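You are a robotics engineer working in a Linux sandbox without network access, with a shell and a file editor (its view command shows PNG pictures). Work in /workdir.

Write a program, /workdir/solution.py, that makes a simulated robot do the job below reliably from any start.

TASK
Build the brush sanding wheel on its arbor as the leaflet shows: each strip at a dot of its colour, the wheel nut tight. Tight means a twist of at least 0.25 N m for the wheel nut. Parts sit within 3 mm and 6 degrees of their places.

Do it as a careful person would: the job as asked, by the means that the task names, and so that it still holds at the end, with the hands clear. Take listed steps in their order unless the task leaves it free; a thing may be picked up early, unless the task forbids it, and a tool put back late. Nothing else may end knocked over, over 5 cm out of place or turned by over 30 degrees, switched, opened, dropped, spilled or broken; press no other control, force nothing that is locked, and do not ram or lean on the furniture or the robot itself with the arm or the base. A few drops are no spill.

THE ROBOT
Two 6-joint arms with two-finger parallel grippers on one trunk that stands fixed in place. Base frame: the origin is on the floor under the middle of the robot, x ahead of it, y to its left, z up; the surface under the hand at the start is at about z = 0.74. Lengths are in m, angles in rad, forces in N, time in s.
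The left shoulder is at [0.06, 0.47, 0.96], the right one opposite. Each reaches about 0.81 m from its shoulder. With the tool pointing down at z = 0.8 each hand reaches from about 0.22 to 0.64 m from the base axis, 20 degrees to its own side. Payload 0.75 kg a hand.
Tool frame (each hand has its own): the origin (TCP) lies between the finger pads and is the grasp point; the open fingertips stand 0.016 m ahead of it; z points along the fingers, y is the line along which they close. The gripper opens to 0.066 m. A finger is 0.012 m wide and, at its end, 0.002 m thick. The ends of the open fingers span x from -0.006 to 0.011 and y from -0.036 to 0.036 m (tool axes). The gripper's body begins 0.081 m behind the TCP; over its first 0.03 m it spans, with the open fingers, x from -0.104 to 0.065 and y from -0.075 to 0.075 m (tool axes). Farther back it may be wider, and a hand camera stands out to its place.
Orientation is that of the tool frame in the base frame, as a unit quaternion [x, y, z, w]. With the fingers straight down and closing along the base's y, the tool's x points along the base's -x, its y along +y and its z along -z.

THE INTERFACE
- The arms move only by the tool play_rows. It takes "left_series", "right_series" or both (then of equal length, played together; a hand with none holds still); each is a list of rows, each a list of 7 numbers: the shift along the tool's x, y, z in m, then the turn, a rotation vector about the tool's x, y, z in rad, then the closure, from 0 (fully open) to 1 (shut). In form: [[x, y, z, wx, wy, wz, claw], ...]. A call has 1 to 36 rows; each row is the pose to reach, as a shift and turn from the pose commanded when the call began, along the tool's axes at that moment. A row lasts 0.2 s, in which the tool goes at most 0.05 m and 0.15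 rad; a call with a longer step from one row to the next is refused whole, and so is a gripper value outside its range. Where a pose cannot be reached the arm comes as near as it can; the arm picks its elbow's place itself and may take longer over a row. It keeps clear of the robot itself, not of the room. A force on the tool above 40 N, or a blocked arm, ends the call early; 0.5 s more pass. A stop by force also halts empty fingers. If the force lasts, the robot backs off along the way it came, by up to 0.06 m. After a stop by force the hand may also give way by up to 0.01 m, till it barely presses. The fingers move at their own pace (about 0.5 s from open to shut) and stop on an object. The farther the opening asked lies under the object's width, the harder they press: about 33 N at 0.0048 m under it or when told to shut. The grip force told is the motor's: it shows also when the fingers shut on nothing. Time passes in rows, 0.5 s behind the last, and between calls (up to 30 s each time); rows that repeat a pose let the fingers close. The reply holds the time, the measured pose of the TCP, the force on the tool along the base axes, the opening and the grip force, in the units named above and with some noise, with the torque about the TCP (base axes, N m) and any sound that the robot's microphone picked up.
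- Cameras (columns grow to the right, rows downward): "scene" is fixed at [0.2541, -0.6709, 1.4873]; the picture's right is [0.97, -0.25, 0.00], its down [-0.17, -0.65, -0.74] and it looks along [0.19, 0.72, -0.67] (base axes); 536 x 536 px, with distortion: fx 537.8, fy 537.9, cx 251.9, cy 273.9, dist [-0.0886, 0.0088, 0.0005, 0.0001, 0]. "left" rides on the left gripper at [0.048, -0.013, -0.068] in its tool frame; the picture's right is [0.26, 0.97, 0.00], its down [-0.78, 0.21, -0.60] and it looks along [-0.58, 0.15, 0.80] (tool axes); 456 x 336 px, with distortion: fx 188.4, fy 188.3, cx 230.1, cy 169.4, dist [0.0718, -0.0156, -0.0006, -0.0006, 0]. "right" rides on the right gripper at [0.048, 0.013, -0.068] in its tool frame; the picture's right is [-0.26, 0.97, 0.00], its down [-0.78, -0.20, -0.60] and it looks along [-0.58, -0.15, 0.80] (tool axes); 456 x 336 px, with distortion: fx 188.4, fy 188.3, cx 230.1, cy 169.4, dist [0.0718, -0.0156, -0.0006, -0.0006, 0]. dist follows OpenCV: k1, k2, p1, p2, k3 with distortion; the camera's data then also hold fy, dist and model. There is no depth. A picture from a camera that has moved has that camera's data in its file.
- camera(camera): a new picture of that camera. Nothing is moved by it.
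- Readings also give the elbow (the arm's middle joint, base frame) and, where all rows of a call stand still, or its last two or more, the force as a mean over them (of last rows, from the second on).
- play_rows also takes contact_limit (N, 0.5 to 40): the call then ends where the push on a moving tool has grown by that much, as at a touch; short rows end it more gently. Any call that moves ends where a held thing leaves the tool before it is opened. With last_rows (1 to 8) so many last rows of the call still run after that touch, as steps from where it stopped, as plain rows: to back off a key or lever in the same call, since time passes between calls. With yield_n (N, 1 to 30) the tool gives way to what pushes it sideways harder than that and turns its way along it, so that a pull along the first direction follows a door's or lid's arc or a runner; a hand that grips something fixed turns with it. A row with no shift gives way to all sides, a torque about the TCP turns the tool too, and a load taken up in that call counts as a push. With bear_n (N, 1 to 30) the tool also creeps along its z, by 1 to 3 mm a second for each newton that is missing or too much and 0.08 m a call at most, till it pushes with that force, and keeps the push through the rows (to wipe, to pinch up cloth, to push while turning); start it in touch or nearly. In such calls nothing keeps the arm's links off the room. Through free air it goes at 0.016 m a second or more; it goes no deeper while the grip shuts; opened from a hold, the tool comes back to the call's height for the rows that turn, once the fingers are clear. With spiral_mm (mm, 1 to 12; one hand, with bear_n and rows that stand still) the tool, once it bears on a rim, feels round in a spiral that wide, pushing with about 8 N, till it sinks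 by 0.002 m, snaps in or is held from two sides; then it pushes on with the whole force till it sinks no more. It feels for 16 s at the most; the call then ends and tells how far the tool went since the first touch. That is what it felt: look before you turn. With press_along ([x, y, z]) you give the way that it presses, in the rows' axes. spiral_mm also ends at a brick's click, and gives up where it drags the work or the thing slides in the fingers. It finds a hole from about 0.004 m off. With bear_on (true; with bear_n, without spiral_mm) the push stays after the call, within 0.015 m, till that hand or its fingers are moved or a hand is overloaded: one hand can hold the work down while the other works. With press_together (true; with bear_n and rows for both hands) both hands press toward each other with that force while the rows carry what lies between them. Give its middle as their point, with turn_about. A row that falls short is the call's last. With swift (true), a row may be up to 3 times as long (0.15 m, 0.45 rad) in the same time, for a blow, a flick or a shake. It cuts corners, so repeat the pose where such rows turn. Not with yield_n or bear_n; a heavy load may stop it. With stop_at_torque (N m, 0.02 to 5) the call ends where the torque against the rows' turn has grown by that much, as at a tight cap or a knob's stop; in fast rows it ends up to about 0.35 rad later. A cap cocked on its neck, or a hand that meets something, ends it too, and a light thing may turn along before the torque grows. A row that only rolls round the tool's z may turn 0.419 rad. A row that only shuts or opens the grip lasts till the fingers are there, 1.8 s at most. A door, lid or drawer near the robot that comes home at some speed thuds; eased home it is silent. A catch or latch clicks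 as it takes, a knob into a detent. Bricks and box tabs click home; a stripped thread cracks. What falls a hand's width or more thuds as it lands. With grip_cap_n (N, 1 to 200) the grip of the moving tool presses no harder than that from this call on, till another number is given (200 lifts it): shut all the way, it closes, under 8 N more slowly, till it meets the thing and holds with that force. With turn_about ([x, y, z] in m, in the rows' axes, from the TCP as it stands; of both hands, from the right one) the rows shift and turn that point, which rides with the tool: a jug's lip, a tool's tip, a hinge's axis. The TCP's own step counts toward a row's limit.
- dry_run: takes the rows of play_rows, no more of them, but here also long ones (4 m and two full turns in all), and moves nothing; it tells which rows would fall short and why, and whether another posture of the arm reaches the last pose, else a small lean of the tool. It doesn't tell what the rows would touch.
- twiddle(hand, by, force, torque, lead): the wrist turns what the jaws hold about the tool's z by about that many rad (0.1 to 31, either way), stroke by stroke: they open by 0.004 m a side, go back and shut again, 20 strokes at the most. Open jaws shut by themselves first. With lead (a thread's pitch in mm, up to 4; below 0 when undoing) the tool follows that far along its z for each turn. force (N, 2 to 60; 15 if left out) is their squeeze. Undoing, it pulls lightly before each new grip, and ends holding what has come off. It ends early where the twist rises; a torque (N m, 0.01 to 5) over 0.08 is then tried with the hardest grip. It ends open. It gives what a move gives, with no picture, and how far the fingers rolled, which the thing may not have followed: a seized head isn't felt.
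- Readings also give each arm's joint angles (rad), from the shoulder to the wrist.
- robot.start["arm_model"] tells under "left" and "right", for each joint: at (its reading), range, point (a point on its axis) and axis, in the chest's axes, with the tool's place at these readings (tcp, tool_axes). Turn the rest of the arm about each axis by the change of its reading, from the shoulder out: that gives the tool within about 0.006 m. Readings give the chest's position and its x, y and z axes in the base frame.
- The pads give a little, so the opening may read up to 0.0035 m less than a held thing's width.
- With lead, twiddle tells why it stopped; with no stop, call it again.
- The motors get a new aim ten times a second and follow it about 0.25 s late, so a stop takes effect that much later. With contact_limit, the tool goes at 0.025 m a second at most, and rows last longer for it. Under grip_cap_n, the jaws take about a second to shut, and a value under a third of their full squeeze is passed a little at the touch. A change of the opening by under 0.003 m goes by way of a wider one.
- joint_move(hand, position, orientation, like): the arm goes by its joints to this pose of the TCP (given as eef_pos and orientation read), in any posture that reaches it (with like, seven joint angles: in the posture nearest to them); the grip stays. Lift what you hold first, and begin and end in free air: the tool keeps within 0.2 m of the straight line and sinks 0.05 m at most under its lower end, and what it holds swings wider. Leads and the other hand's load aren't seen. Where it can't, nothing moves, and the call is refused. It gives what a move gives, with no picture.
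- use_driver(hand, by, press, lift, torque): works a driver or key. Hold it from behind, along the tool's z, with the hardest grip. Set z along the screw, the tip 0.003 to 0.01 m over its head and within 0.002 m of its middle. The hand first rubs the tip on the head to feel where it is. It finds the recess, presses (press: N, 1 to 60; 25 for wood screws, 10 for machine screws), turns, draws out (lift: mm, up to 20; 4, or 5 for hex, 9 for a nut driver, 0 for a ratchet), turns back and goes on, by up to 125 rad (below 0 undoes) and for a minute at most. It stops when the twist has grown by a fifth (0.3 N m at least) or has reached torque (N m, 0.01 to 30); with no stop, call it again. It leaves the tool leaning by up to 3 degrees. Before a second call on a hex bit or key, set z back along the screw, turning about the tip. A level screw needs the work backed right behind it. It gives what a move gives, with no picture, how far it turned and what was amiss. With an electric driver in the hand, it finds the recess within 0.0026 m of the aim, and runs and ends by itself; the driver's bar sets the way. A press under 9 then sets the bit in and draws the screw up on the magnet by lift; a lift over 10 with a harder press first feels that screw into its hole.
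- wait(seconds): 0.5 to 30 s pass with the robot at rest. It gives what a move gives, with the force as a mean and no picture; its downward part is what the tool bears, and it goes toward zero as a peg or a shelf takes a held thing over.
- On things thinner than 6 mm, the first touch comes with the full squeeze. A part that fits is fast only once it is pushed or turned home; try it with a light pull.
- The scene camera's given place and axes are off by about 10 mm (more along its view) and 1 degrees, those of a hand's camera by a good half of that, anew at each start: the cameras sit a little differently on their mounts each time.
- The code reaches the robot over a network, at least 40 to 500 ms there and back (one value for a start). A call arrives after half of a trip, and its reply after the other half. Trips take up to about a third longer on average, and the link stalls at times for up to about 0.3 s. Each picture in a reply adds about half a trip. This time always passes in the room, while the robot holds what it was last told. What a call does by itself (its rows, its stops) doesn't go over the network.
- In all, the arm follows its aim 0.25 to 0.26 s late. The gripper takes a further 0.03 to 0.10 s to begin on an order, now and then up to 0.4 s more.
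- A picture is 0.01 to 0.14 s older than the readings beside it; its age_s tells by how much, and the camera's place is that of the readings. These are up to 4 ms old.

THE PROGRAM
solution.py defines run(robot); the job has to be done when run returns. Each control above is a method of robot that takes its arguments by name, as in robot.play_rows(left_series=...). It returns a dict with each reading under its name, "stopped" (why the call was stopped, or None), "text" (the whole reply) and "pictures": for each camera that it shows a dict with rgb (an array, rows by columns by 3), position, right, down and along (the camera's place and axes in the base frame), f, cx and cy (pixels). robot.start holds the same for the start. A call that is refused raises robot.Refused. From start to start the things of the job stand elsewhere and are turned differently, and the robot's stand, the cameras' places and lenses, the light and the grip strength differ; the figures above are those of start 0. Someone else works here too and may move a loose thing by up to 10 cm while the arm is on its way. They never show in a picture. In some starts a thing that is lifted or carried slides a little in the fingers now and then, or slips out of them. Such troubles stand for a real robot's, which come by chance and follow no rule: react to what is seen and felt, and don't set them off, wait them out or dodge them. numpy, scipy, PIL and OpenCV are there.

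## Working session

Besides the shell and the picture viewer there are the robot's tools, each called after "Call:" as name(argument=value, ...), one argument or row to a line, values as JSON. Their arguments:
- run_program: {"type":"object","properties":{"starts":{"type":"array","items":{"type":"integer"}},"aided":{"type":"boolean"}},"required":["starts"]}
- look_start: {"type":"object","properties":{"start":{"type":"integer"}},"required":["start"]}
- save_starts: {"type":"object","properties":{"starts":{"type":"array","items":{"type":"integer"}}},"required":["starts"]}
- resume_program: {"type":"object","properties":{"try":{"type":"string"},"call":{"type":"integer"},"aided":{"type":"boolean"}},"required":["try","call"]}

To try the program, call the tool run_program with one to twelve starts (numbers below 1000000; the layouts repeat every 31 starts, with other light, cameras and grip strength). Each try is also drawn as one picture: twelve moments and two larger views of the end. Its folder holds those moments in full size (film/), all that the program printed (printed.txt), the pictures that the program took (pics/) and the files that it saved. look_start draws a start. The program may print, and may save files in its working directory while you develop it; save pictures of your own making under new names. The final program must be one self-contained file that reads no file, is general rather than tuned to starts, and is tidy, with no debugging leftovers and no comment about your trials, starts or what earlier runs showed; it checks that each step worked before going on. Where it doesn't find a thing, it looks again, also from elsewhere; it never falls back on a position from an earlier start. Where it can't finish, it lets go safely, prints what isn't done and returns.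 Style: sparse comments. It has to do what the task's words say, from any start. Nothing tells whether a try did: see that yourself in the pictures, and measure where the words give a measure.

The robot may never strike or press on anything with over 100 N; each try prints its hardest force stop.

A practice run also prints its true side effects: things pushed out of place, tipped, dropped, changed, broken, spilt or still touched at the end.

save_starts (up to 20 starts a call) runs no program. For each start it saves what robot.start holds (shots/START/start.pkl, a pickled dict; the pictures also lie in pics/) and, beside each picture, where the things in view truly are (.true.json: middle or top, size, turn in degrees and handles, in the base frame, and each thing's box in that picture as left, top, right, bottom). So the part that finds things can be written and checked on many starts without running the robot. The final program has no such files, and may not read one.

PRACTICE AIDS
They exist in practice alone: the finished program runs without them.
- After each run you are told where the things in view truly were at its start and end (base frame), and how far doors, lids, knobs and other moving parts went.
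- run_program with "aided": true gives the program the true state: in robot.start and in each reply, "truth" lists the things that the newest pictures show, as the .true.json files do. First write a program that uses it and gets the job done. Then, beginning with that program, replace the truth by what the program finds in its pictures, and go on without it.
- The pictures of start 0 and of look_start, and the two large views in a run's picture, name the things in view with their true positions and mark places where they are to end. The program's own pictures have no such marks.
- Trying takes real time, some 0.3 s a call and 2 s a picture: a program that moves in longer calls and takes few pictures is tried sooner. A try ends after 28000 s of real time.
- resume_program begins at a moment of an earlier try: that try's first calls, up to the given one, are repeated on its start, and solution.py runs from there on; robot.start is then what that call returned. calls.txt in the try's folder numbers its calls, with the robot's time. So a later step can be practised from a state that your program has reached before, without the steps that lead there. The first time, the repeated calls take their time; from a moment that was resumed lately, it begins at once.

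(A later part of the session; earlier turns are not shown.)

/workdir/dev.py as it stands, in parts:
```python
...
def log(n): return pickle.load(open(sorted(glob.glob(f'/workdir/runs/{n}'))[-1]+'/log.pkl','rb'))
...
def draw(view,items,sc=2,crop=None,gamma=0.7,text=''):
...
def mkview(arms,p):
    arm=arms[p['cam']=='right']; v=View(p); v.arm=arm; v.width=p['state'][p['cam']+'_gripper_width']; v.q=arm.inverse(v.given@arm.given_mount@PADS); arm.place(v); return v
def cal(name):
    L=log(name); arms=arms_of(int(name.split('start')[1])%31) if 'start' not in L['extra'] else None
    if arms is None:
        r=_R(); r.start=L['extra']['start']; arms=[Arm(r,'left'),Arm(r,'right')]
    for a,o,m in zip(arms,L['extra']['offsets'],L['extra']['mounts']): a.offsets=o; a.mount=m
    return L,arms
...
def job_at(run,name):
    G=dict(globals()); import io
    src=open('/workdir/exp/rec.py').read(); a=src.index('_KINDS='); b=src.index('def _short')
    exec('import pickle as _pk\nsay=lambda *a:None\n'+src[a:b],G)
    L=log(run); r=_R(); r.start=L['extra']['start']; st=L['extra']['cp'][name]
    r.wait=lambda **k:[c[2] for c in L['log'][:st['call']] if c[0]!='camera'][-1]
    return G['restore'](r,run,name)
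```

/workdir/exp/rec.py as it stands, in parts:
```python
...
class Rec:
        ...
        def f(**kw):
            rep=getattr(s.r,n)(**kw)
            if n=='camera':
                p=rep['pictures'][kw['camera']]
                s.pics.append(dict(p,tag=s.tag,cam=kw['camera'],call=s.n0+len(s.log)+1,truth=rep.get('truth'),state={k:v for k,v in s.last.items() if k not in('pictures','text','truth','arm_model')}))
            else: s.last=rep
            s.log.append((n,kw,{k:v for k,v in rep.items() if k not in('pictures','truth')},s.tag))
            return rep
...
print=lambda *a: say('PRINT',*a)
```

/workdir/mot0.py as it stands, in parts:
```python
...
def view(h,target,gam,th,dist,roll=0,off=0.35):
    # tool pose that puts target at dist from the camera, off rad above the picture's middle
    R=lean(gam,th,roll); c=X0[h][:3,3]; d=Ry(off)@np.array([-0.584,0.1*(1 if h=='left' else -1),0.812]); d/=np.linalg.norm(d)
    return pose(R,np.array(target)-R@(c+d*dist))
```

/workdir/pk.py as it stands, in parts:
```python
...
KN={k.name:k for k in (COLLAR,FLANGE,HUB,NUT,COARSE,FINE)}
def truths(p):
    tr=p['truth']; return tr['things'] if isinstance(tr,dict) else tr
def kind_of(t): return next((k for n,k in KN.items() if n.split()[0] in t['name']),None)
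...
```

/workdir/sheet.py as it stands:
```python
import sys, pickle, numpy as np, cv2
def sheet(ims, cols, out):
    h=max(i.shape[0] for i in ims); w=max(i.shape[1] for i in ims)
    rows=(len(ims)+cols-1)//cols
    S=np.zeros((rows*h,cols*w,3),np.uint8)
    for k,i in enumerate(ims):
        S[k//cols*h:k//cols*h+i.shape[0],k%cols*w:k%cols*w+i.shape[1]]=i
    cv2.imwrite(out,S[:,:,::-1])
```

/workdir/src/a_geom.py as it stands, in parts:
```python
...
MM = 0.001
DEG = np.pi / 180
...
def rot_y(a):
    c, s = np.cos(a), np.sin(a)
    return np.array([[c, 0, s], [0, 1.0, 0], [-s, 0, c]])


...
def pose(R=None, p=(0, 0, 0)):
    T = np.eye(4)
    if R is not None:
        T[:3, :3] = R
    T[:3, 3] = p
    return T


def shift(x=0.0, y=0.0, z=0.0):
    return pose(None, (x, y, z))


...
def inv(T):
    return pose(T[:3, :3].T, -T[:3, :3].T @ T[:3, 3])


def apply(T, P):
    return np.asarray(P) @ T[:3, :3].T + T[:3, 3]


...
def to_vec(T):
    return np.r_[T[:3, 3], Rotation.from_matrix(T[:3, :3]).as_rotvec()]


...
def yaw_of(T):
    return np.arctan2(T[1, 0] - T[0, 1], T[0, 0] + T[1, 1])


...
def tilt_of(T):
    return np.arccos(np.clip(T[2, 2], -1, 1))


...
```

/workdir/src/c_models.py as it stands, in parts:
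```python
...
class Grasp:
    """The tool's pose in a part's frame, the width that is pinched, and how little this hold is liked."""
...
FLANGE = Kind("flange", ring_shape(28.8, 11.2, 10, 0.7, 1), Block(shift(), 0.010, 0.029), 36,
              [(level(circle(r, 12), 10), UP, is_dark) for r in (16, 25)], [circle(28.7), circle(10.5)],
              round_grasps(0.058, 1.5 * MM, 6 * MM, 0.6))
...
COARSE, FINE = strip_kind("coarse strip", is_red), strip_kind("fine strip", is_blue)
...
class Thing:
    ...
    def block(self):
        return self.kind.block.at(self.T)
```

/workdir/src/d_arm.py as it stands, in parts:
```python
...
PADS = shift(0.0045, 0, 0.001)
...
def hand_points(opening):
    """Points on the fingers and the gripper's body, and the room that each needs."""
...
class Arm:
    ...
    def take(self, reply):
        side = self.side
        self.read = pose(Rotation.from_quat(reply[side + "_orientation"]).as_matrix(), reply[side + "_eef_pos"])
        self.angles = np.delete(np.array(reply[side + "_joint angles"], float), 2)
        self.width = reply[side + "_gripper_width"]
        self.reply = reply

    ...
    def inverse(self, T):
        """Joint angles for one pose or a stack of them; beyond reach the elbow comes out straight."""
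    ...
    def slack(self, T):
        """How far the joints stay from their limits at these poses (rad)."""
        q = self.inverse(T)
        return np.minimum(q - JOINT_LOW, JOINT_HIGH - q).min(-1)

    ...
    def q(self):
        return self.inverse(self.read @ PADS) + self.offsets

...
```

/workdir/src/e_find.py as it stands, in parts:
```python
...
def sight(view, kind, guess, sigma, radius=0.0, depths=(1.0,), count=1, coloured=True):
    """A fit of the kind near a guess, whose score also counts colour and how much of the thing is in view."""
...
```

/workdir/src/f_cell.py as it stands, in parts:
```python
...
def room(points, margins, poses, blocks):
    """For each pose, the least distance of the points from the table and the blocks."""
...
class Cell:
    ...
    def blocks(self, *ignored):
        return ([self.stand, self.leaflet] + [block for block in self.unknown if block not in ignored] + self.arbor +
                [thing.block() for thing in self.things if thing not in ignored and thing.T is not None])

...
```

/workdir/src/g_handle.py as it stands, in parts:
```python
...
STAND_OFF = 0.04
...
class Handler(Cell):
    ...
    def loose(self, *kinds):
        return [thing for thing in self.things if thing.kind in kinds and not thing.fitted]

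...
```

View /workdir/v/a.png

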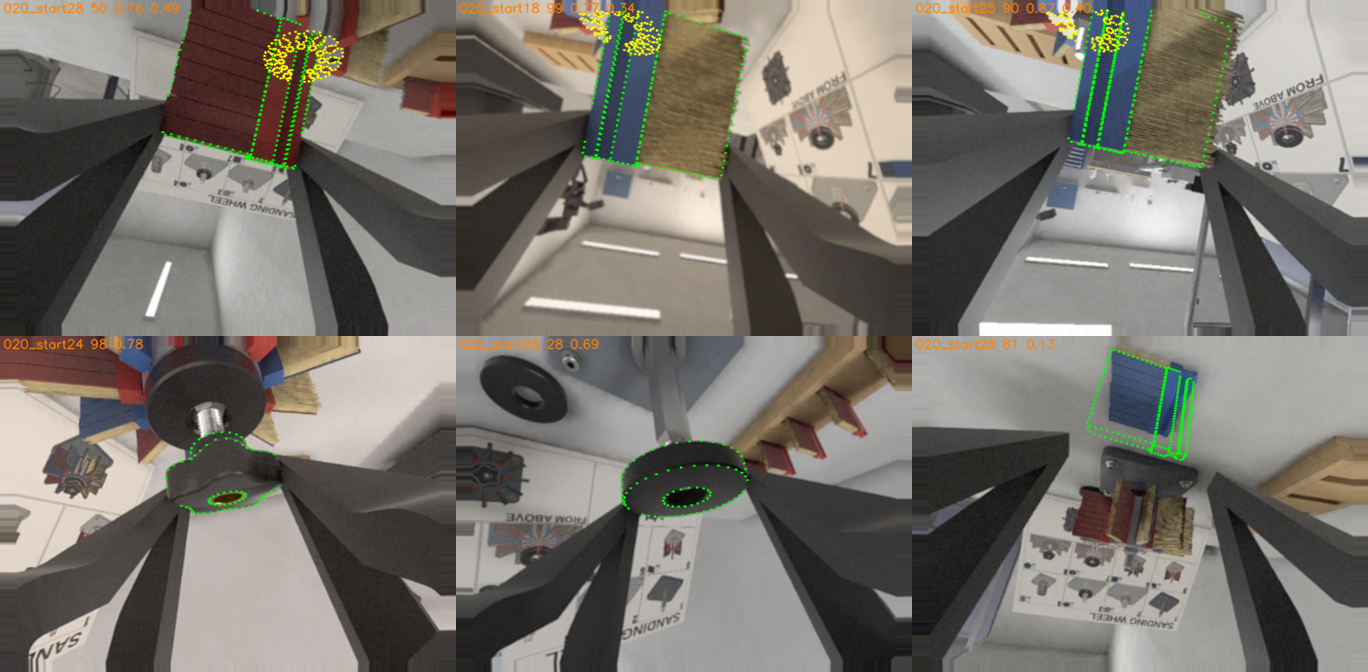

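```bash
cd /workdir && cat > meas21.py <<'E'
from pk import *
L,arms=cal('020_start24'); plate=L['extra']['plate']
n,k,g,T,sc=max([f for f in L['extra']['fits'] if f[0]==98],key=lambda f:f[4])
p=L['pics'][n]; v=mkview(arms,p); arm=v.arm; held=inv(v.tool)@v.T@T
print([t for t in truths(p) if 'nut' in t['name']], (v.T@T)[:3,3]-plate[:3,3])
for i,c in enumerate(L['log'][488:504]):
    if c[0]=='camera': continue
    arm.take(c[2]); print(488+i+1,c[0][:5],c[3],len(c[1].get(arm.side+'_series',[])),(((arm.T@held)[:3,3]-plate[:3,3])*1000).round(1),c[2][arm.side+'_wrist_force'],arm.width,arm.q.round(2))
print(L['log'][497][2]['text'][:400])
print([a.offsets for a in arms])
L,arms=cal('020_start26'); plate=L['extra']['plate']; arm=arms[0]
for i,c in enumerate(L['log'][605:632]):
    if c[0]=='camera': continue
    arm.take(c[2]); print(605+i+1,c[0][:5],c[3],len(c[1].get(arm.side+'_series',[])),((arm.T[:3,3]-plate[:3,3])*1000).round(1),c[2][arm.side+'_wrist_force'],c[2][arm.side+'_torque'],arm.width,(c[2]['stopped'] or '')[:70])
E
python3 meas21.py
```

```text
[] [-0.002 -0.001  0.128]
489 play_ start_nut 8 [ -2.1  -0.7 128.1] [11.1, 7.8, 1.5] 0.0421 [ 0.67  1.03  0.59  0.56  1.1  -0.98]
491 play_ start_nut 19 [ -1.2  -0.1 125.8] [-5.7, -3.5, 1.3] 0.0421 [ 0.7   1.03  0.58  0.48  1.09 -0.86]
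492 play_ start_nut 19 [ -0.2  -1.1 127.1] [-12.9, -10.2, -0.6] 0.0421 [ 0.69  1.01  0.61  0.48  1.07 -0.86]
493 play_ start_nut 19 [  0.7  -0.8 128.3] [-14.0, -11.6, -0.4] 0.0421 [ 0.69  1.02  0.6   0.48  1.07 -0.86]
494 play_ start_nut 19 [ -1.    0.1 128.2] [-10.4, -7.9, 0.5] 0.0421 [ 0.7   1.01  0.61  0.48  1.07 -0.86]
495 play_ start_nut 19 [ -0.9   0.  122.9] [8.1, 5.7, 0.2] 0.0421 [ 0.7   1.02  0.62  0.49  1.05 -0.86]
496 play_ start_nut 22 [  0.1   1.1 119.5] [13.4, 10.7, 3.3] 0.0421 [ 0.7   1.02  0.62  0.49  1.04 -0.87]
497 play_ stroke 19 [  2.9   4.1 126.4] [-3.9, -8.1, 0.1] 0.0421 [ 0.95  1.15  0.34 -0.51  1.21  0.96]
498 play_ start_nut 12 [  0.2   0.7 119.7] [-3.9, -6.4, -1.6] 0.0421 [ 0.92  1.    0.67 -0.46  0.99  0.84]
499 joint regain 0 [  0.5   1.  119.6] [6.9, 9.2, -3.0] 0.0421 [ 0.92  1.    0.66 -0.46  0.99  0.85]
500 play_ put_aside 3 [ -1.    0.2 121. ] [-4.7, -9.9, -24.3] 0.0423 [ 0.92  1.    0.65 -0.44  1.01  0.83]
501 play_ set_down 18 [ -1.    0.6 120.8] [-12.5, -17.5, -3.5] 0.0423 [ 0.92  0.99  0.67 -0.45  0.99  0.85]
502 joint regain 0 [ -0.8   0.8 120.8] [6.5, 7.5, -3.0] 0.0423 [ 0.92  0.99  0.67 -0.45  0.99  0.86]
503 play_ put_aside 3 [ -2.2   0.1 121.7] [-11.1, -21.1, -26.6] 0.0423 [ 0.92  0.99  0.66 -0.42  1.    0.83]
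504 play_ set_down 18 [ -1.6   0.7 121.3] [-13.4, -18.5, -5.0] 0.0423 [ 0.92  0.99  0.67 -0.44  0.99  0.85]
t: 1358.8
left_eef_pos: [0.2954, 0.5221, 1.0048]
left_orientation: [0.022, 1.0, 0.0, -0.017]
left_wrist_force: [-0.3, -0.3, -0.8]
left_torque: [0.01, 0.0, 0.06]
left_gripper_width: 0.066
left_finger_force: 0.0
left_joint angles: [-0.211, -0.349, 0.0, 2.114, -0.009, 1.41, -0.255]
left_elbow: [0.0138, 0.46, 1.2622]
right_eef_pos: [0.526, 0.028, 0.8834]
right_orientation: [-0.101, 0.947, 0.065, 0.296
[array([ 0.011, -0.003,  0.003,  0.012, -0.047,  0.057]), array([ 0.011, -0.001,  0.005, -0.064,  0.001,  0.006])]
607 play_ screw_down 1 [ -7.2  -3.8 132.3] [-12.4, 21.7, 0.1] [-0.15, -0.24, -0.23] 0.0429 
608 play_ stroke 30 [  0.7   6.9 131.7] [-23.1, 16.5, 4.7] [-0.23, -0.16, 0.17] 0.0422 
609 play_ screw_down 2 [  0.5   7.  131.8] [-3.0, 0.8, -0.9] [0.04, -0.17, 0.13] 0.0657 
610 play_ screw_down 19 [ -7.3  -1.5 131.3] [-14.5, 20.8, 0.8] [-0.01, -0.1, -0.07] 0.0657 
612 play_ screw_down 1 [ -7.1  -3.2 131.7] [3.7, -3.6, 1.9] [0.16, 0.25, 0.19] 0.0448 
613 play_ stroke 30 [  1.1   5.5 131. ] [-21.9, 11.5, 3.4] [-0.25, -0.23, 0.37] 0.0441 
614 play_ screw_down 2 [  1.    5.5 131. ] [-2.8, -0.1, 0.5] [0.05, -0.18, 0.09] 0.0661 
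615 play_ screw_down 19 [ -7.4  -2.  130.6] [-13.6, 21.0, 2.0] [0.0, -0.13, -0.11] 0.0661 
617 play_ screw_down 1 [ -7.1  -2.7 130.9] [9.2, -15.3, 4.0] [0.07, 0.22, 0.13] 0.0448 
618 play_ stroke 30 [ -0.5  -1.  130.9] [-0.2, 1.4, -1.5] [-0.47, -0.02, -0.6] 0.0414 stopped in row 17 (left hand): the force on the tool passed its limit 
619 joint regain 0 [ -0.5  -1.  130.9] [-4.7, 4.4, -3.6] [-0.15, -0.36, -0.02] 0.0414 
621 play_ screw_down 4 [-43.   34.4 194.9] [12.7, -11.5, -3.0] [-0.09, -0.2, -0.02] 0.0654 
623 play_ screw_down 18 [-28.8 -10.1 160.5] [-14.0, 21.3, -0.9] [-0.19, 0.0, -0.16] 0.0654 
624 play_ screw_down 8 [ -3.7  -2.  132.1] [-9.0, 12.7, 2.7] [0.1, 0.19, 0.16] 0.0654 
625 play_ screw_down 1 [ -3.6  -2.2 131. ] [-15.8, 19.8, 1.0] [-0.08, -0.24, -0.07] 0.0433 
626 play_ stroke 29 [ -3.1  -1.2 130.4] [-11.4, 18.5, -3.2] [-0.12, -0.04, -0.21] 0.0441 stopped in row 3 (left hand): the torque grew by the amount asked; the
627 joint regain 0 [ -2.9  -1.4 130.3] [10.4, -15.9, 2.6] [0.4, 0.28, 0.36] 0.0441 
628 play_ screw_down 2 [ -3.1  -1.  130.4] [-12.1, 16.6, -0.4] [-0.11, -0.2, -0.17] 0.0657 
629 play_ screw_down 1 [ -4.9  -1.1 128.6] [-14.1, 20.3, 0.7] [-0.02, -0.17, -0.07] 0.0657 
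631 play_ screw_down 1 [ -4.8  -2.7 128.9] [-0.7, 0.9, 2.4] [-0.2, -0.06, -0.13] 0.0433 
632 play_ stroke 29 [ -3.1  -0.9 128.7] [-11.6, 18.8, -3.7] [-0.19, -0.12, -0.37] 0.0445 stopped in row 3 (left hand): the torque grew by the amount asked; the
```

```bash
cd /workdir && cat > meas22.py <<'E'
from pk import *
L,arms=cal('020_start24'); arm=arms[1]
for i in (494,495,496,497):
    c=L['log'][i]; arm.take(c[2]); print(i+1,arm.angles,arm.inverse(arm.read@PADS).round(3),c[2]['right_eef_pos'],c[2]['right_elbow'],c[2]['right_torque'])
    print('   ',c[2]['text'].split('chest axes')[-1][60:400].replace('\n',' | '))
rows=np.array(L['log'][496][1]['right_series']); print(rows[[0,5,10,15,-1]])
E
python3 meas22.py
```

```text
495 [ 0.684  1.019  0.604  0.55   1.059 -0.866] [ 0.685  1.016  0.612  0.551  1.053 -0.867] [0.5261, 0.028, 0.8966] [0.2823, -0.289, 1.066] [-0.12, 0.09, 0.07]
    
496 [ 0.686  1.021  0.616  0.555  1.04  -0.878] [ 0.685  1.022  0.615  0.556  1.042 -0.878] [0.527, 0.0289, 0.8932] [0.2819, -0.2879, 1.0662] [-0.31, 0.16, 0.18]
    
497 [ 0.939  1.154  0.337 -0.449  1.21   0.953] [ 0.939  1.154  0.336 -0.45   1.21   0.952] [0.528, 0.0319, 0.889] [0.2359, -0.229, 1.027] [0.16, 0.01, 0.15]
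    , 1.0]]
498 [ 0.913  0.997  0.661 -0.394  0.99   0.836] [ 0.913  0.997  0.662 -0.396  0.988  0.836] [0.526, 0.028, 0.8834] [0.2341, -0.2451, 1.0731] [0.25, 0.05, 0.07]
    , 1.0]] | stops so far: 1, the hardest at 40 N | stopped in row 4 (right hand): the force on the tool passed its limit at 40 N (the readings are from after the stop); the commanded pose is now the measured one
[[-0.014 -0.001 -0.015  0.06  -0.023  0.044  1.   ]
 [-0.013 -0.001 -0.013  0.272 -0.026  0.34   1.   ]
 [ 0.003 -0.001  0.004  0.477  0.002  0.635  1.   ]
 [ 0.006  0.001  0.007  0.688  0.005  0.917  1.   ]
 [ 0.007  0.002  0.008  0.811  0.008  1.079  1.   ]]
```

```bash
cd /workdir && cat > meas23.py <<'E'
from dev import *
for run,cp in (('020_start25','f15'),('020_start25','f2'),('020_start28','f2')):
    job=job_at(run,cp); fl=job.loose(FLANGE)[0]; print(run,fl.T[:3,3],job.plate[:3,3],yaw_of(job.plate)/DEG,job.leaflet.T[:3,3],yaw_of(job.leaflet.T)/DEG)
    for arm in job.arms:
      for lean in np.arange(10,76,10)*DEG:
        g=Grasp(np.array([-0.006,0,0.0015+4.8*MM*np.sin(lean)]),0,lean,0.058)
        T=shift(*fl.T[:3,3])@FLANGE.turns@g.T
        sl=np.min([arm.slack(P) for P in (T, T @ shift(z=-STAND_OFF - 0.015), shift(z=0.04) @ T)], 0)
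        out=[]
        for k in np.flatnonzero(sl>-0.1):
            bl=job.blocks(fl); fr=[min(room(*hand_points(g.opening),P[None],[b])[0] for P in (T[k],T[k]@shift(z=-STAND_OFF))) for b in bl]
            out.append('%d:%.2f/%.0f(%d)'%(k*10,sl[k],min(fr)*1000,np.argmin(fr)))
        if out: print(arm.side,round(lean/DEG),*out)
E
python3 meas23.py; python3 - <<'E'
import pickle
for s in (25,28):
    L=pickle.load(open(f'/workdir/runs/020_start{s}/log.pkl','rb'))
    print([t for p in L['pics'] for t in (p['truth']['things'] if isinstance(p['truth'],dict) else p['truth']) if 'leaf' in t['name']][:1])
print(L['extra']['start']['arm_model']['left'])
E
```

```text
020_start25 [0.748 0.333 0.739] [0.519 0.03  0.74 ] -0.7264804116216482 [0.78  0.024 0.691] -1.5000000000000002
left 40 140:-0.10/0(0) 150:-0.03/0(0) 160:0.01/0(0) 170:0.02/0(0) 180:0.00/0(0) 190:-0.04/0(0)
left 50 140:-0.03/0(0) 150:0.03/0(0) 160:-0.08/0(0) 180:-0.03/0(0) 190:0.02/0(0) 200:-0.05/-2(1)
left 60 140:-0.02/-5(0) 150:0.03/-7(13) 160:-0.05/-9(13) 180:-0.00/-7(13) 190:0.02/-9(13) 200:-0.04/-5(0)
left 70 140:-0.06/-25(0) 150:-0.01/-25(0) 180:-0.04/-25(0) 190:-0.02/-25(0) 200:-0.09/-25(0)
020_start25 [0.748 0.333 0.739] [0.519 0.03  0.74 ] -0.7264804116216482 [0.78  0.024 0.691] -1.5000000000000002
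left 40 140:-0.10/0(0) 150:-0.03/0(0) 160:0.01/0(0) 170:0.02/0(0) 180:0.00/0(0) 190:-0.04/0(0)
left 50 140:-0.03/0(0) 150:0.03/0(0) 160:-0.08/0(0) 180:-0.03/0(0) 190:0.02/0(0) 200:-0.05/-2(1)
left 60 140:-0.02/-5(0) 150:0.03/-8(19) 160:-0.05/-9(13) 180:-0.00/-7(19) 190:0.02/-9(13) 200:-0.04/-5(0)
left 70 140:-0.06/-25(0) 150:-0.01/-25(0) 180:-0.04/-25(0) 190:-0.02/-25(0) 200:-0.09/-25(0)
020_start28 [ 0.628 -0.049  0.739] [0.527 0.024 0.74 ] -0.581371534918707 [0.787 0.012 0.691] -1.5000000000000002
right 40 200:-0.05/1(0) 210:-0.02/1(0) 220:-0.01/1(0) 230:-0.04/1(0) 240:-0.09/1(0)
right 50 190:-0.04/-9(10) 200:0.02/-2(7) 230:0.01/-1(2) 240:-0.01/1(0)
right 60 190:-0.03/-9(10) 200:0.03/-6(2) 210:-0.09/-5(7) 230:0.03/-5(0) 240:-0.01/-5(0) 250:-0.09/-5(0)
right 70 190:-0.07/-24(0) 200:-0.01/-24(0) 230:-0.00/-24(0) 240:-0.05/-24(0)
[]
[]
{'at': [0.89134, 0.20804, 0.0, 1.43553, 0.0, 1.51372, 0.88785], 'range': [[-3.05433, 3.05433], [-1.81514, 1.22173], [0.0, 0.0], [0.03491, 3.10669], [-3.05433, 3.05433], [-1.8326, 2.19911], [-3.05433, 3.05433]], 'point': [[0.06, 0.47, -0.048], [0.06, 0.47, 0.0], [0.06, 0.47, 0.0], [0.1356, 0.3765, 0.2812], [0.2609, 0.2213, 0.2667], [0.3236, 0.1437, 0.2594], [0.3225, 0.145, 0.1546]], 'axis': [[0.0, 0.0, -1.0], [0.7779, 0.6284, 0.0], [0.0, 0.0, 0.0], [0.7779, 0.6284, 0.0], [-0.6267, 0.7759, 0.0728], [0.7779, 0.6283, 0.0], [0.0099, -0.0123, 0.9999]], 'slides': [False, False, False, False, False, False, False], 'tcp': [0.3217, 0.1462, 0.0597], 'tool_axes': [[-1.0, 0.0027, 0.0092], [0.0029, 0.9999, 0.0123], [-0.0091, 0.0123, -0.9999]]}
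```

```bash
cd /workdir && cat > meas24.py <<'E'
from pk import *
L,arms=cal('020_start28'); plate=L['extra']['plate']
ims=[]
F=[f for f in L['extra']['fits'] if f[0]==80]; v=mkview(arms,L['pics'][80]); arm=v.arm
b=max(F,key=lambda f:f[4])
ims=[draw(v,[(FINE.shape,F[0][2])],1),draw(v,[(FINE.shape,b[3])],1)]
sheet(ims,2,'v/a.png')
print([t for t in truths(L['pics'][80]) if 'fine b' in t['name'] and t['centre'][0]<0.45], apply(v.T@b[3],FINE.middle)-plate[:3,3]+[.525,.032,.74],tilt_of(v.T@b[3])/DEG)
held=inv(v.tool)@v.T@b[3]
for i,c in enumerate(L['log'][392:405]):
    if c[0]=='camera': continue
    arm.take(c[2]); W=arm.T@held; print(392+i+1,c[0][:5],c[3],len(c[1].get(arm.side+'_series',[])),(W[:3,3]*1000).round(1),'tilt %.1f'%(tilt_of(W)/DEG),c[2][arm.side+'_wrist_force'],arm.width,arm.q.round(2),c[2].get('sound'))
print(c[2].keys())
E
python3 meas24.py; sed -n 470,478p runs/020_start28/out.txt | cut -c1-150
```

```text
[{'name': 'fine brush strip', 'centre': [0.367, 0.007, 0.77], 'size': [0.054, 0.007, 0.06], 'yaw': -90.0, 'tilt': 2, 'foot_top_z': [0.74, 0.8]}] [0.367 0.01  0.772] 2.899790337823265
393 play_ pick 8 [ 472.1 -289.3  776.3] tilt 3.3 [-2.8, -0.3, 4.2] 0.066 [ 0.41  0.33  1.9  -0.18  0.67  0.58] None
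395 play_ pick 19 [ 481.6 -290.1  734.8] tilt 2.9 [-6.1, -2.3, 4.6] 0.066 [ 0.4   0.44  1.88 -0.2   0.59  0.6 ] None
396 play_ pick 1 [ 482.9 -290.2  735.1] tilt 3.0 [-8.7, -3.3, 4.8] 0.0535 [ 0.4   0.44  1.88 -0.2   0.59  0.6 ] None
397 play_ pick 6 [ 482.5 -290.4  777.9] tilt 3.2 [1.2, -0.2, -8.8] 0.0535 [ 0.4   0.35  1.86 -0.17  0.7   0.57] None
398 play_ set_down 15 [367.6  27.9 750.2] tilt 2.7 [-8.0, -13.7, 1.9] 0.0535 [ 1.07  0.81  1.14 -0.26  1.08  1.17] None
399 play_ set_down 8 [370.5  27.7 742.1] tilt 2.9 [1.7, 2.9, 7.8] 0.0535 [ 1.07  0.82  1.15 -0.26  1.06  1.18] None
401 play_ set_down 19 [369.6  25.1 741.9] tilt 0.2 [0.0, 0.1, 6.1] 0.0535 [ 1.05  0.85  1.08 -0.21  1.13  1.14] None
402 play_ set_down 12 [375.5  25.7 741.1] tilt 0.8 [3.8, 6.6, 10.2] 0.0535 [ 1.04  0.85  1.08 -0.22  1.11  1.14] None
403 play_ set_down 3 [371.8  24.8 734.3] tilt 0.3 [-2.1, -5.4, 3.4] 0.066 [ 1.05  0.86  1.08 -0.22  1.11  1.15] None
404 play_ set_down 5 [363.2  25.6 776.5] tilt 0.2 [2.3, 4.0, -7.4] 0.066 [ 1.06  0.79  1.07 -0.21  1.2   1.15] None
405 play_ pick 27 [ 288.8 -493.2  934. ] tilt 11.6 [10.4, -1.3, 1.1] 0.066 [-0.2  -0.34  2.11  0.    1.36 -0.19] None
dict_keys(['stopped', 'text', 't', 'left_eef_pos', 'left_orientation', 'left_wrist_force', 'left_torque', 'left_gripper_width', 'left_finger_force', 'left_joint angles', 'left_elbow', 'right_eef_pos', 'right_orientation', 'right_wrist_force', 'right_torque', 'right_gripper_width', 'right_finger_force', 'right_joint angles', 'right_elbow', "right joints allow a turn about the tool's z of", 'chest position', 'chest axes'])
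>attempt fine strip . . @391 t1071
 >slot_in fine strip hub 8 @391 t1071
  >route fine strip . 0.07 @391 t1071
   = (2.9 right g(-90,15) [0.0 0.0 0.0 0] [370.0 25.2 740.0 -90] None)
  >pick right fine strip g(-90,15) [0.0 0.0 0.0 0] @391 t1071
   see#79 fine strip 0.89 234 [-0.1  1.  -1.6  2.4 22.3  5.4]
   miss [-0.1  1.2  0.9]
  >set_down right [370.0 25.2 740.0 -90] 0.066 @397 t1093
   >check_hold right @399 t1099
```

View /workdir/v/a.png

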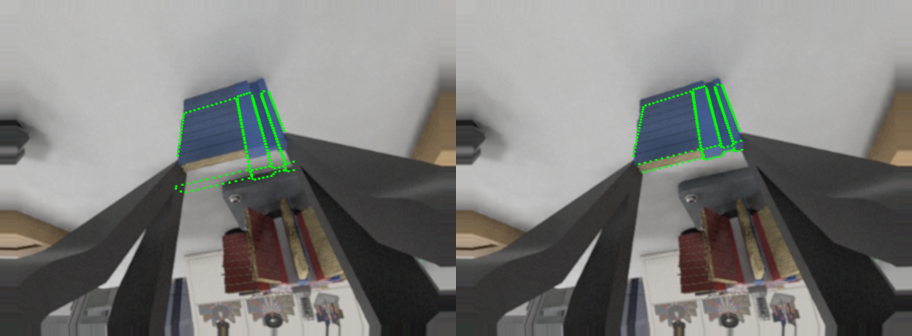

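```bash
cd /workdir && cat > meas25.py <<'E'
from pk import *
for d in sorted(glob.glob('/workdir/runs/019_*')+glob.glob('/workdir/runs/020_*')+glob.glob('/workdir/runs/018_*')):
    name=d.split('/')[-1]; L,arms=cal(name); out=[]; N=0
    by={}
    for f in L['extra']['fits']:
        if L['pics'][f[0]]['tag']=='check_hold' and f[1]!='wheel': by.setdefault(f[0],[]).append(f)
    for n,F in by.items():
        b=F[0]
        for f in F[1:]:
            if f[4]>max(b[4],F[0][4]+0.1): b=f
        p=L['pics'][n]; K=KN[b[1]]; e=to_vec(inv(F[0][2])@b[3]); m=(apply(inv(F[0][2])@b[3],K.middle)-K.middle)*1000; N+=1
        if abs(m[2])>3.5 or np.hypot(*m[:2])>5.5 or np.hypot(*e[3:5])>0.12: out.append(f"{n}{b[1][:3]}:{m.round().astype(int)}/{np.hypot(*e[3:5]):.2f}({b[4]:.2f})")
    sounds=[(i+1,c[3],k,v) for i,c in enumerate(L['log']) for k,v in c[2].items() if 'sound' in k or 'microph' in k or 'heard' in k]
    print(name,N,*out,sounds[:3] or '')
L,arms=cal('020_start18')
for i,c in enumerate(L['log'][52:62]):
    if c[0]=='camera': continue
    for arm in arms:
        if arm.side+'_series' in c[1]:
            arm.take(c[2]); print(52+i+1,c[3],len(c[1][arm.side+'_series']),(arm.T[:3,3]*1000).round(),arm.width,c[2]['t'],c[2]['stopped'])
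print([t for p in L['pics'][24:29] for t in truths(p) if 'coll' in t['name']])
E
python3 meas25.py
```

```text
018_start0 18 
018_start1 9 26spa:[2 0 1]/0.26(0.53) 27spa:[1 0 4]/0.03(0.36) 36spa:[3 1 1]/0.24(0.57) 37spa:[3 0 4]/0.04(0.38) 
018_start13 4 
018_start2 1 
018_start23 7 30spa:[1 0 1]/0.24(0.59) 32spa:[ 2  0 -1]/0.22(0.46) 33spa:[-1 -1  1]/0.16(0.48) 
018_start3 41 26spa:[0 0 1]/0.15(0.46) 40hub:[ 0 -2  0]/0.24(0.49) 131fla:[ 4  1 -6]/0.25(0.37) 
018_start4 21 27spa:[2 0 1]/0.16(0.56) 33hub:[5 3 2]/0.16(0.61) 62fin:[ 0  0 -4]/0.01(0.87) 
018_start5 3 
019_start10 34 
019_start11 33 
019_start12 37 40coa:[ 0 -1 -9]/0.05(0.85) 82fin:[ 0  0 -4]/0.01(0.92) 
019_start15 39 35hub:[ 0  0 -4]/0.01(0.91) 
019_start16 40 47coa:[ 0  0 -8]/0.01(0.78) 65coa:[ 0  0 -5]/0.01(0.79) 
019_start17 38 
019_start6 35 
019_start7 37 40coa:[ 0  1 -5]/0.01(0.80) 46coa:[ 0  2 -7]/0.03(0.82) 92fin:[ 0 -2 -8]/0.10(0.79) 
019_start8 38 
019_start9 34 
020_start14 35 
020_start18 43 97fin:[ 0  0 -6]/0.01(0.93) 
020_start19 41 
020_start20 39 
020_start21 37 74fin:[ 0  1 -7]/0.01(0.89) 98fin:[ 0  1 -4]/0.00(0.90) 
020_start22 33 
020_start24 36 38coa:[ 0 -3 -4]/0.06(0.72) 86fin:[ 0  0 -6]/0.02(0.89) 
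020_start25 36 34hub:[ 1  0 -8]/0.02(0.94) 41coa:[ 0  0 -6]/0.02(0.87) 93fin:[ 0  1 -4]/0.08(0.87) 
020_start26 38 78fin:[ 0  1 -6]/0.02(0.87) 
020_start27 35 
020_start28 28 72fin:[ 1  2 -5]/0.08(0.75) 80fin:[  0   1 -12]/0.05(0.88) 
020_start29 40 43coa:[ 0  0 -4]/0.02(0.92) 85fin:[ 0  0 -4]/0.05(0.78) 
53 pick 36 [310. 136. 846.] 0.0579 133.1 None
54 pick 2 [295. 147. 797.] 0.0579 134.4 None
55 pick 8 [292. 140. 789.] 0.0579 137.0 None
57 pick 19 [279. 116. 758.] 0.0579 142.4 None
58 pick 19 [279. 114. 757.] 0.0579 147.2 None
59 pick 19 [278. 115. 756.] 0.0579 152.0 None
60 pick 1 [279. 113. 757.] 0.0342 153.9 None
61 pick 6 [279. 115. 793.] 0.0 156.7 stopped in row 6 (left hand): the held thing left the tool; the commanded pose is now the measured one
[{'name': 'spacer collar', 'centre': [0.275, 0.113, 0.748], 'size': [0.036, 0.036, 0.016], 'yaw': 104.0, 'tilt': 0, 'foot_top_z': [0.74, 0.756]}, {'name': 'spacer collar', 'centre': [0.278, 0.111, 0.748], 'size': [0.036, 0.036, 0.016], 'yaw': 105.0, 'tilt': 0, 'foot_top_z': [0.74, 0.756]}, {'name': 'spacer collar', 'centre': [0.278, 0.111, 0.748], 'size': [0.036, 0.036, 0.016], 'yaw': 105.0, 'tilt': 0, 'foot_top_z': [0.74, 0.756]}, {'name': 'spacer collar', 'centre': [0.278, 0.111, 0.748], 'size': [0.036, 0.036, 0.016], 'yaw': 105.0, 'tilt': 0, 'foot_top_z': [0.74, 0.756]}, {'name': 'spacer collar', 'centre': [0.278, 0.111, 0.748], 'size': [0.036, 0.036, 0.016], 'yaw': 105.0, 'tilt': 0, 'foot_top_z': [0.74, 0.756]}]
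```

```bash
cd /workdir && cat > ih2.py <<'E'
from pk import *
import multiprocessing as mp
def old(view,kind,held,edge_on):
    sigma = np.array([0.004] * 3 + [0.05, 0.05, 0.002 if kind.round else 0.05]) * (0.25 if edge_on else 1)
    best = sight(view, kind, view.tool @ held, sigma, 0.002 if edge_on else 0.004, count=2,coloured=False)
    to_beat = best.score + 0.1
    for swing in () if edge_on or best.score > 0.75 else (0, -0.1, 0.1, -0.2, 0.2, -0.3, 0.3, -0.45, 0.45):
        guess = view.tool @ pose(rot_y(swing), (0, 0, 0.009)) @ shift(z=-0.009) @ held
        fit = sight(view, kind, guess, sigma, 0.008, (0.96, 1.04),coloured=False)
        if fit.score > max(best.score, to_beat): best = fit
    return best
def new(view,kind,held,edge_on):
    sigma = np.array([0.004] * 3 + [0.04, 0.04, 0.002 if kind.round else 0.04]) * (0.25 if edge_on else 1)
    options=[]
    for swings in ((0,),(-0.12,0.12,-0.25,0.25,-0.42,0.42)):
        for swing,drop in itertools.product(swings,(0,0.006,0.012)):
            if drop>kind.block.top/2: continue
            guess = shift(z=-drop) @ view.tool @ pose(rot_y(swing), (0, 0, 0.009)) @ shift(z=-0.009) @ held
            fit = sight(view, kind, guess, sigma, 0.002 if edge_on else 0.005, count=2, coloured=False)
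            options.append((fit.score-0.3*tilt_of(inv(view.tool@held)@fit.world)-3*drop-0.05*(swing!=0),len(options),fit))
        if edge_on or max(options)[0]>0.75: break
    return max(options)[2]
def one(d):
    name=d.split('/')[-1]; L,arms=cal(name); done=set(); R=[]
    plate=L['extra']['plate']; off=plate[:3,3]-np.r_[(np.round((plate[:2,3]-[.525,.032])/.05)*.05+[.525,.032]),0.74]
    for n,k,g,T,sc in L['extra']['fits']:
        p=L['pics'][n]
        if p['tag']!='check_hold' or n in done or k not in KN or 'nut' in k: continue
        done.add(n); v=mkview(arms,p); K=KN[k]; G=v.T@g
        t=min([t for t in truths(p) if kind_of(t) is K] or [None],key=lambda t:t and np.linalg.norm(t['centre']+off-apply(G,K.middle)))
        if t is None or np.linalg.norm(t['centre']+off-apply(G,K.middle))>0.02: t=None
        row=[name,n,k[:4]]
        fs=[f(v,K,inv(v.tool)@G,v.width<0.012) for f in (old,new)]
        dd=np.linalg.norm(fs[0].world[:3,3]-fs[1].world[:3,3])
        for f in fs:
            e=(apply(f.world,K.middle)-t['centre']-off)*1000 if t else np.full(3,np.nan)
            row+=[f.score,e,tilt_of(f.world)/DEG,to_vec(inv(G)@f.world)*1000]
        R.append(row+[t and t['tilt'],dd])
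    return R
if __name__=='__main__':
  with mp.Pool(2) as P: R=sum(P.map(one,[f'/workdir/runs/{a}' for a in '019_start12 019_start16 019_start7 020_start18 020_start21 020_start24 020_start25 020_start26 020_start28 020_start29 018_start3 018_start4 018_start1'.split()]),[])
  np.set_printoptions(precision=0)
  for r in R:
    if r[-1]>0.0015: print(*r[:3],'old %.2f'%r[3],r[4],'%.0f'%r[5],r[6],'| new %.2f'%r[7],r[8],'%.0f'%r[9],r[10],'true tilt',r[11])
  print(len(R))
E
time python3 ih2.py
```

```text
019_start16 55 coar old 0.73 [ 1. -0.  2.] 2 [ 0.  2. -2. 32. -5. 13.] | new 0.79 [ 1. -1. -0.] 1 [ 0.  0. -4. -9.  1.  4.] true tilt 1
019_start16 56 coar old 0.73 [0. 0. 1.] 1 [-0. -0. -0.  7.  1. -4.] | new 0.80 [ 1. -0. -0.] 2 [ -0.  -2.  -2. -41.   6.  -7.] true tilt 2
019_start16 70 fine old 0.71 [-0.  1. -0.] 2 [ -0.  -1.   0. -36.   9.  -1.] | new 0.71 [-2.  1.  1.] 1 [ 1.  1.  2.  6. -3. 22.] true tilt 3
019_start16 95 fine old 0.80 [ 0. -0.  5.] 1 [ 0.  1.  0. 11. -6. 23.] | new 0.86 [ 0. -2. -0.] 2 [ -0.   1.  -5.  23.  -4. -16.] true tilt 1
019_start16 96 fine old 0.81 [-0. -1.  4.] 1 [ -0.   0.  -1.  18.  -1. -28.] | new 0.89 [-0. -1. -0.] 0 [ -0.  -0.  -5.  -2.   1. -23.] true tilt 0
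019_start16 97 fine old 0.79 [-0. -1.  5.] 2 [-0.  2. -1. 21. 12. 23.] | new 0.90 [-0. -1. -1.] 2 [-1.  2. -7. 29. 12.  8.] true tilt 2
019_start7 92 fine old 0.79 [1. 2. 2.] 6 [   0.   -5.   -8. -103.   -2.   -4.] | new 0.92 [ 1.  2. -1.] 2 [  0.  -3. -11. -38.   3.   5.] true tilt 2
020_start18 91 fine old 0.79 [-0. -0.  1.] 1 [  0.  -0.  -2. -20.  -6.  -3.] | new 0.94 [-0. -0. -0.] 1 [ 0.  0. -4.  7. -5.  0.] true tilt 1
020_start18 101 fine old 0.73 [ 1. -2. -2.] 2 [-1.  0. -0. -9. 24. -3.] | new 0.83 [ 1. -4. -2.] 3 [ -2.  -1.   0. -43.  27. -85.] true tilt 2
020_start21 70 fine old 0.77 [-0. -1.  4.] 1 [  0.   1.  -2.  18.  -4. -34.] | new 0.90 [-0. -1. -0.] 1 [  0.   1.  -6.  10.  -4. -22.] true tilt 1
020_start21 71 fine old 0.83 [-0. -1.  2.] 1 [ 0. -0. -2. -4. -1. -2.] | new 0.90 [-0. -1. -0.] 1 [ 0. -0. -5.  0. -1.  4.] true tilt 0
020_start24 66 fine old 0.77 [0. 2. 2.] 3 [  1.  -1.  -1. -59.  -7. -10.] | new 0.94 [ 0.  2. -1.] 0 [ 0.  0. -4. -2. -1. -7.] true tilt 0
020_start25 89 fine old 0.76 [ 1. -3.  1.] 3 [  0.   3.  -2.  48.  -8. -53.] | new 0.86 [ 1. -3. -2.] 3 [  0.   4.  -5.  47.  -8. -57.] true tilt 5
020_start25 93 fine old 0.87 [ 1. -2. -2.] 5 [  0.   4.  -4.  84.  -6. -19.] | new 0.86 [ 1. -2. -2.] 1 [ -0.   2.  -4.  -2.  -2. -43.] true tilt 2
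020_start26 54 coar old 0.83 [-0.  0.  1.] 2 [  0.  -0.  -3. -35.  -2.  -2.] | new 0.90 [-0.  0. -0.] 1 [ 0.  1. -4. 19.  1. -1.] true tilt 1
020_start28 77 fine old 0.59 [ 0. -0.  7.] 1 [  1.   1.  -2.  14. -23.  20.] | new 0.71 [ 0.  0. -0.] 2 [  2.   1.  -9.  25. -24.   7.] true tilt 3
020_start28 80 fine old 0.88 [0. 3. 2.] 3 [ -0.   2. -12.  48.  14.  14.] | new 0.94 [-1.  3.  0.] 3 [ -0.  -2. -13. -45.   5.  -4.] true tilt 2
020_start29 85 fine old 0.78 [0. 0. 0.] 3 [  0.  -1.  -4. -52.  -8. -12.] | new 0.93 [ 0.  0. -2.] 0 [ 0.  0. -6.  7. -4. -6.] true tilt 0
020_start29 97 fine old 0.80 [-1.  0.  1.] 1 [  0.  -0.  -3. -24.   1.   2.] | new 0.90 [-1.  0. -0.] 1 [ 0.  1. -5. 20.  2.  2.] true tilt 2
018_start3 48 coar old 0.82 [1. 0. 0.] 3 [ 0.  2. -3. 44. -5. 25.] | new 0.88 [ 1.  0. -2.] 0 [ 0.  0. -5. -8. -1.  6.] true tilt 1
018_start3 93 fine old 0.87 [ 3. -2. -0.] 3 [ -0.  -2.  -5. -57.   0. -67.] | new 0.86 [ 1. -1. -1.] 1 [ 0.  0. -6.  7. -1.  8.] true tilt 0
018_start3 103 fine old 0.80 [1. 1. 1.] 3 [  0.  -1.  -3. -47.  -3.  -5.] | new 0.88 [ 1.  1. -1.] 0 [ 0.  1. -5.  5. -3. -5.] true tilt 1
018_start1 26 spac old 0.82 [-3.  4.  1.] 18 [   7.    1.    2.   20. -322.    3.] | new 0.78 [ 0. -1. -1.] 15 [   1.   -1.   -0.    6. -264.    1.] true tilt 15
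018_start1 27 spac old 0.74 [ 1. -2. -1.] 12 [  -2.   -1.    1.   14. -218.    5.] | new 0.76 [-1.  0. -1.] 13 [   1.   -1.    1.  -18. -235.    0.] true tilt 13
435
real	0m54.880s
user	1m44.958s
sys	0m0.587s
```

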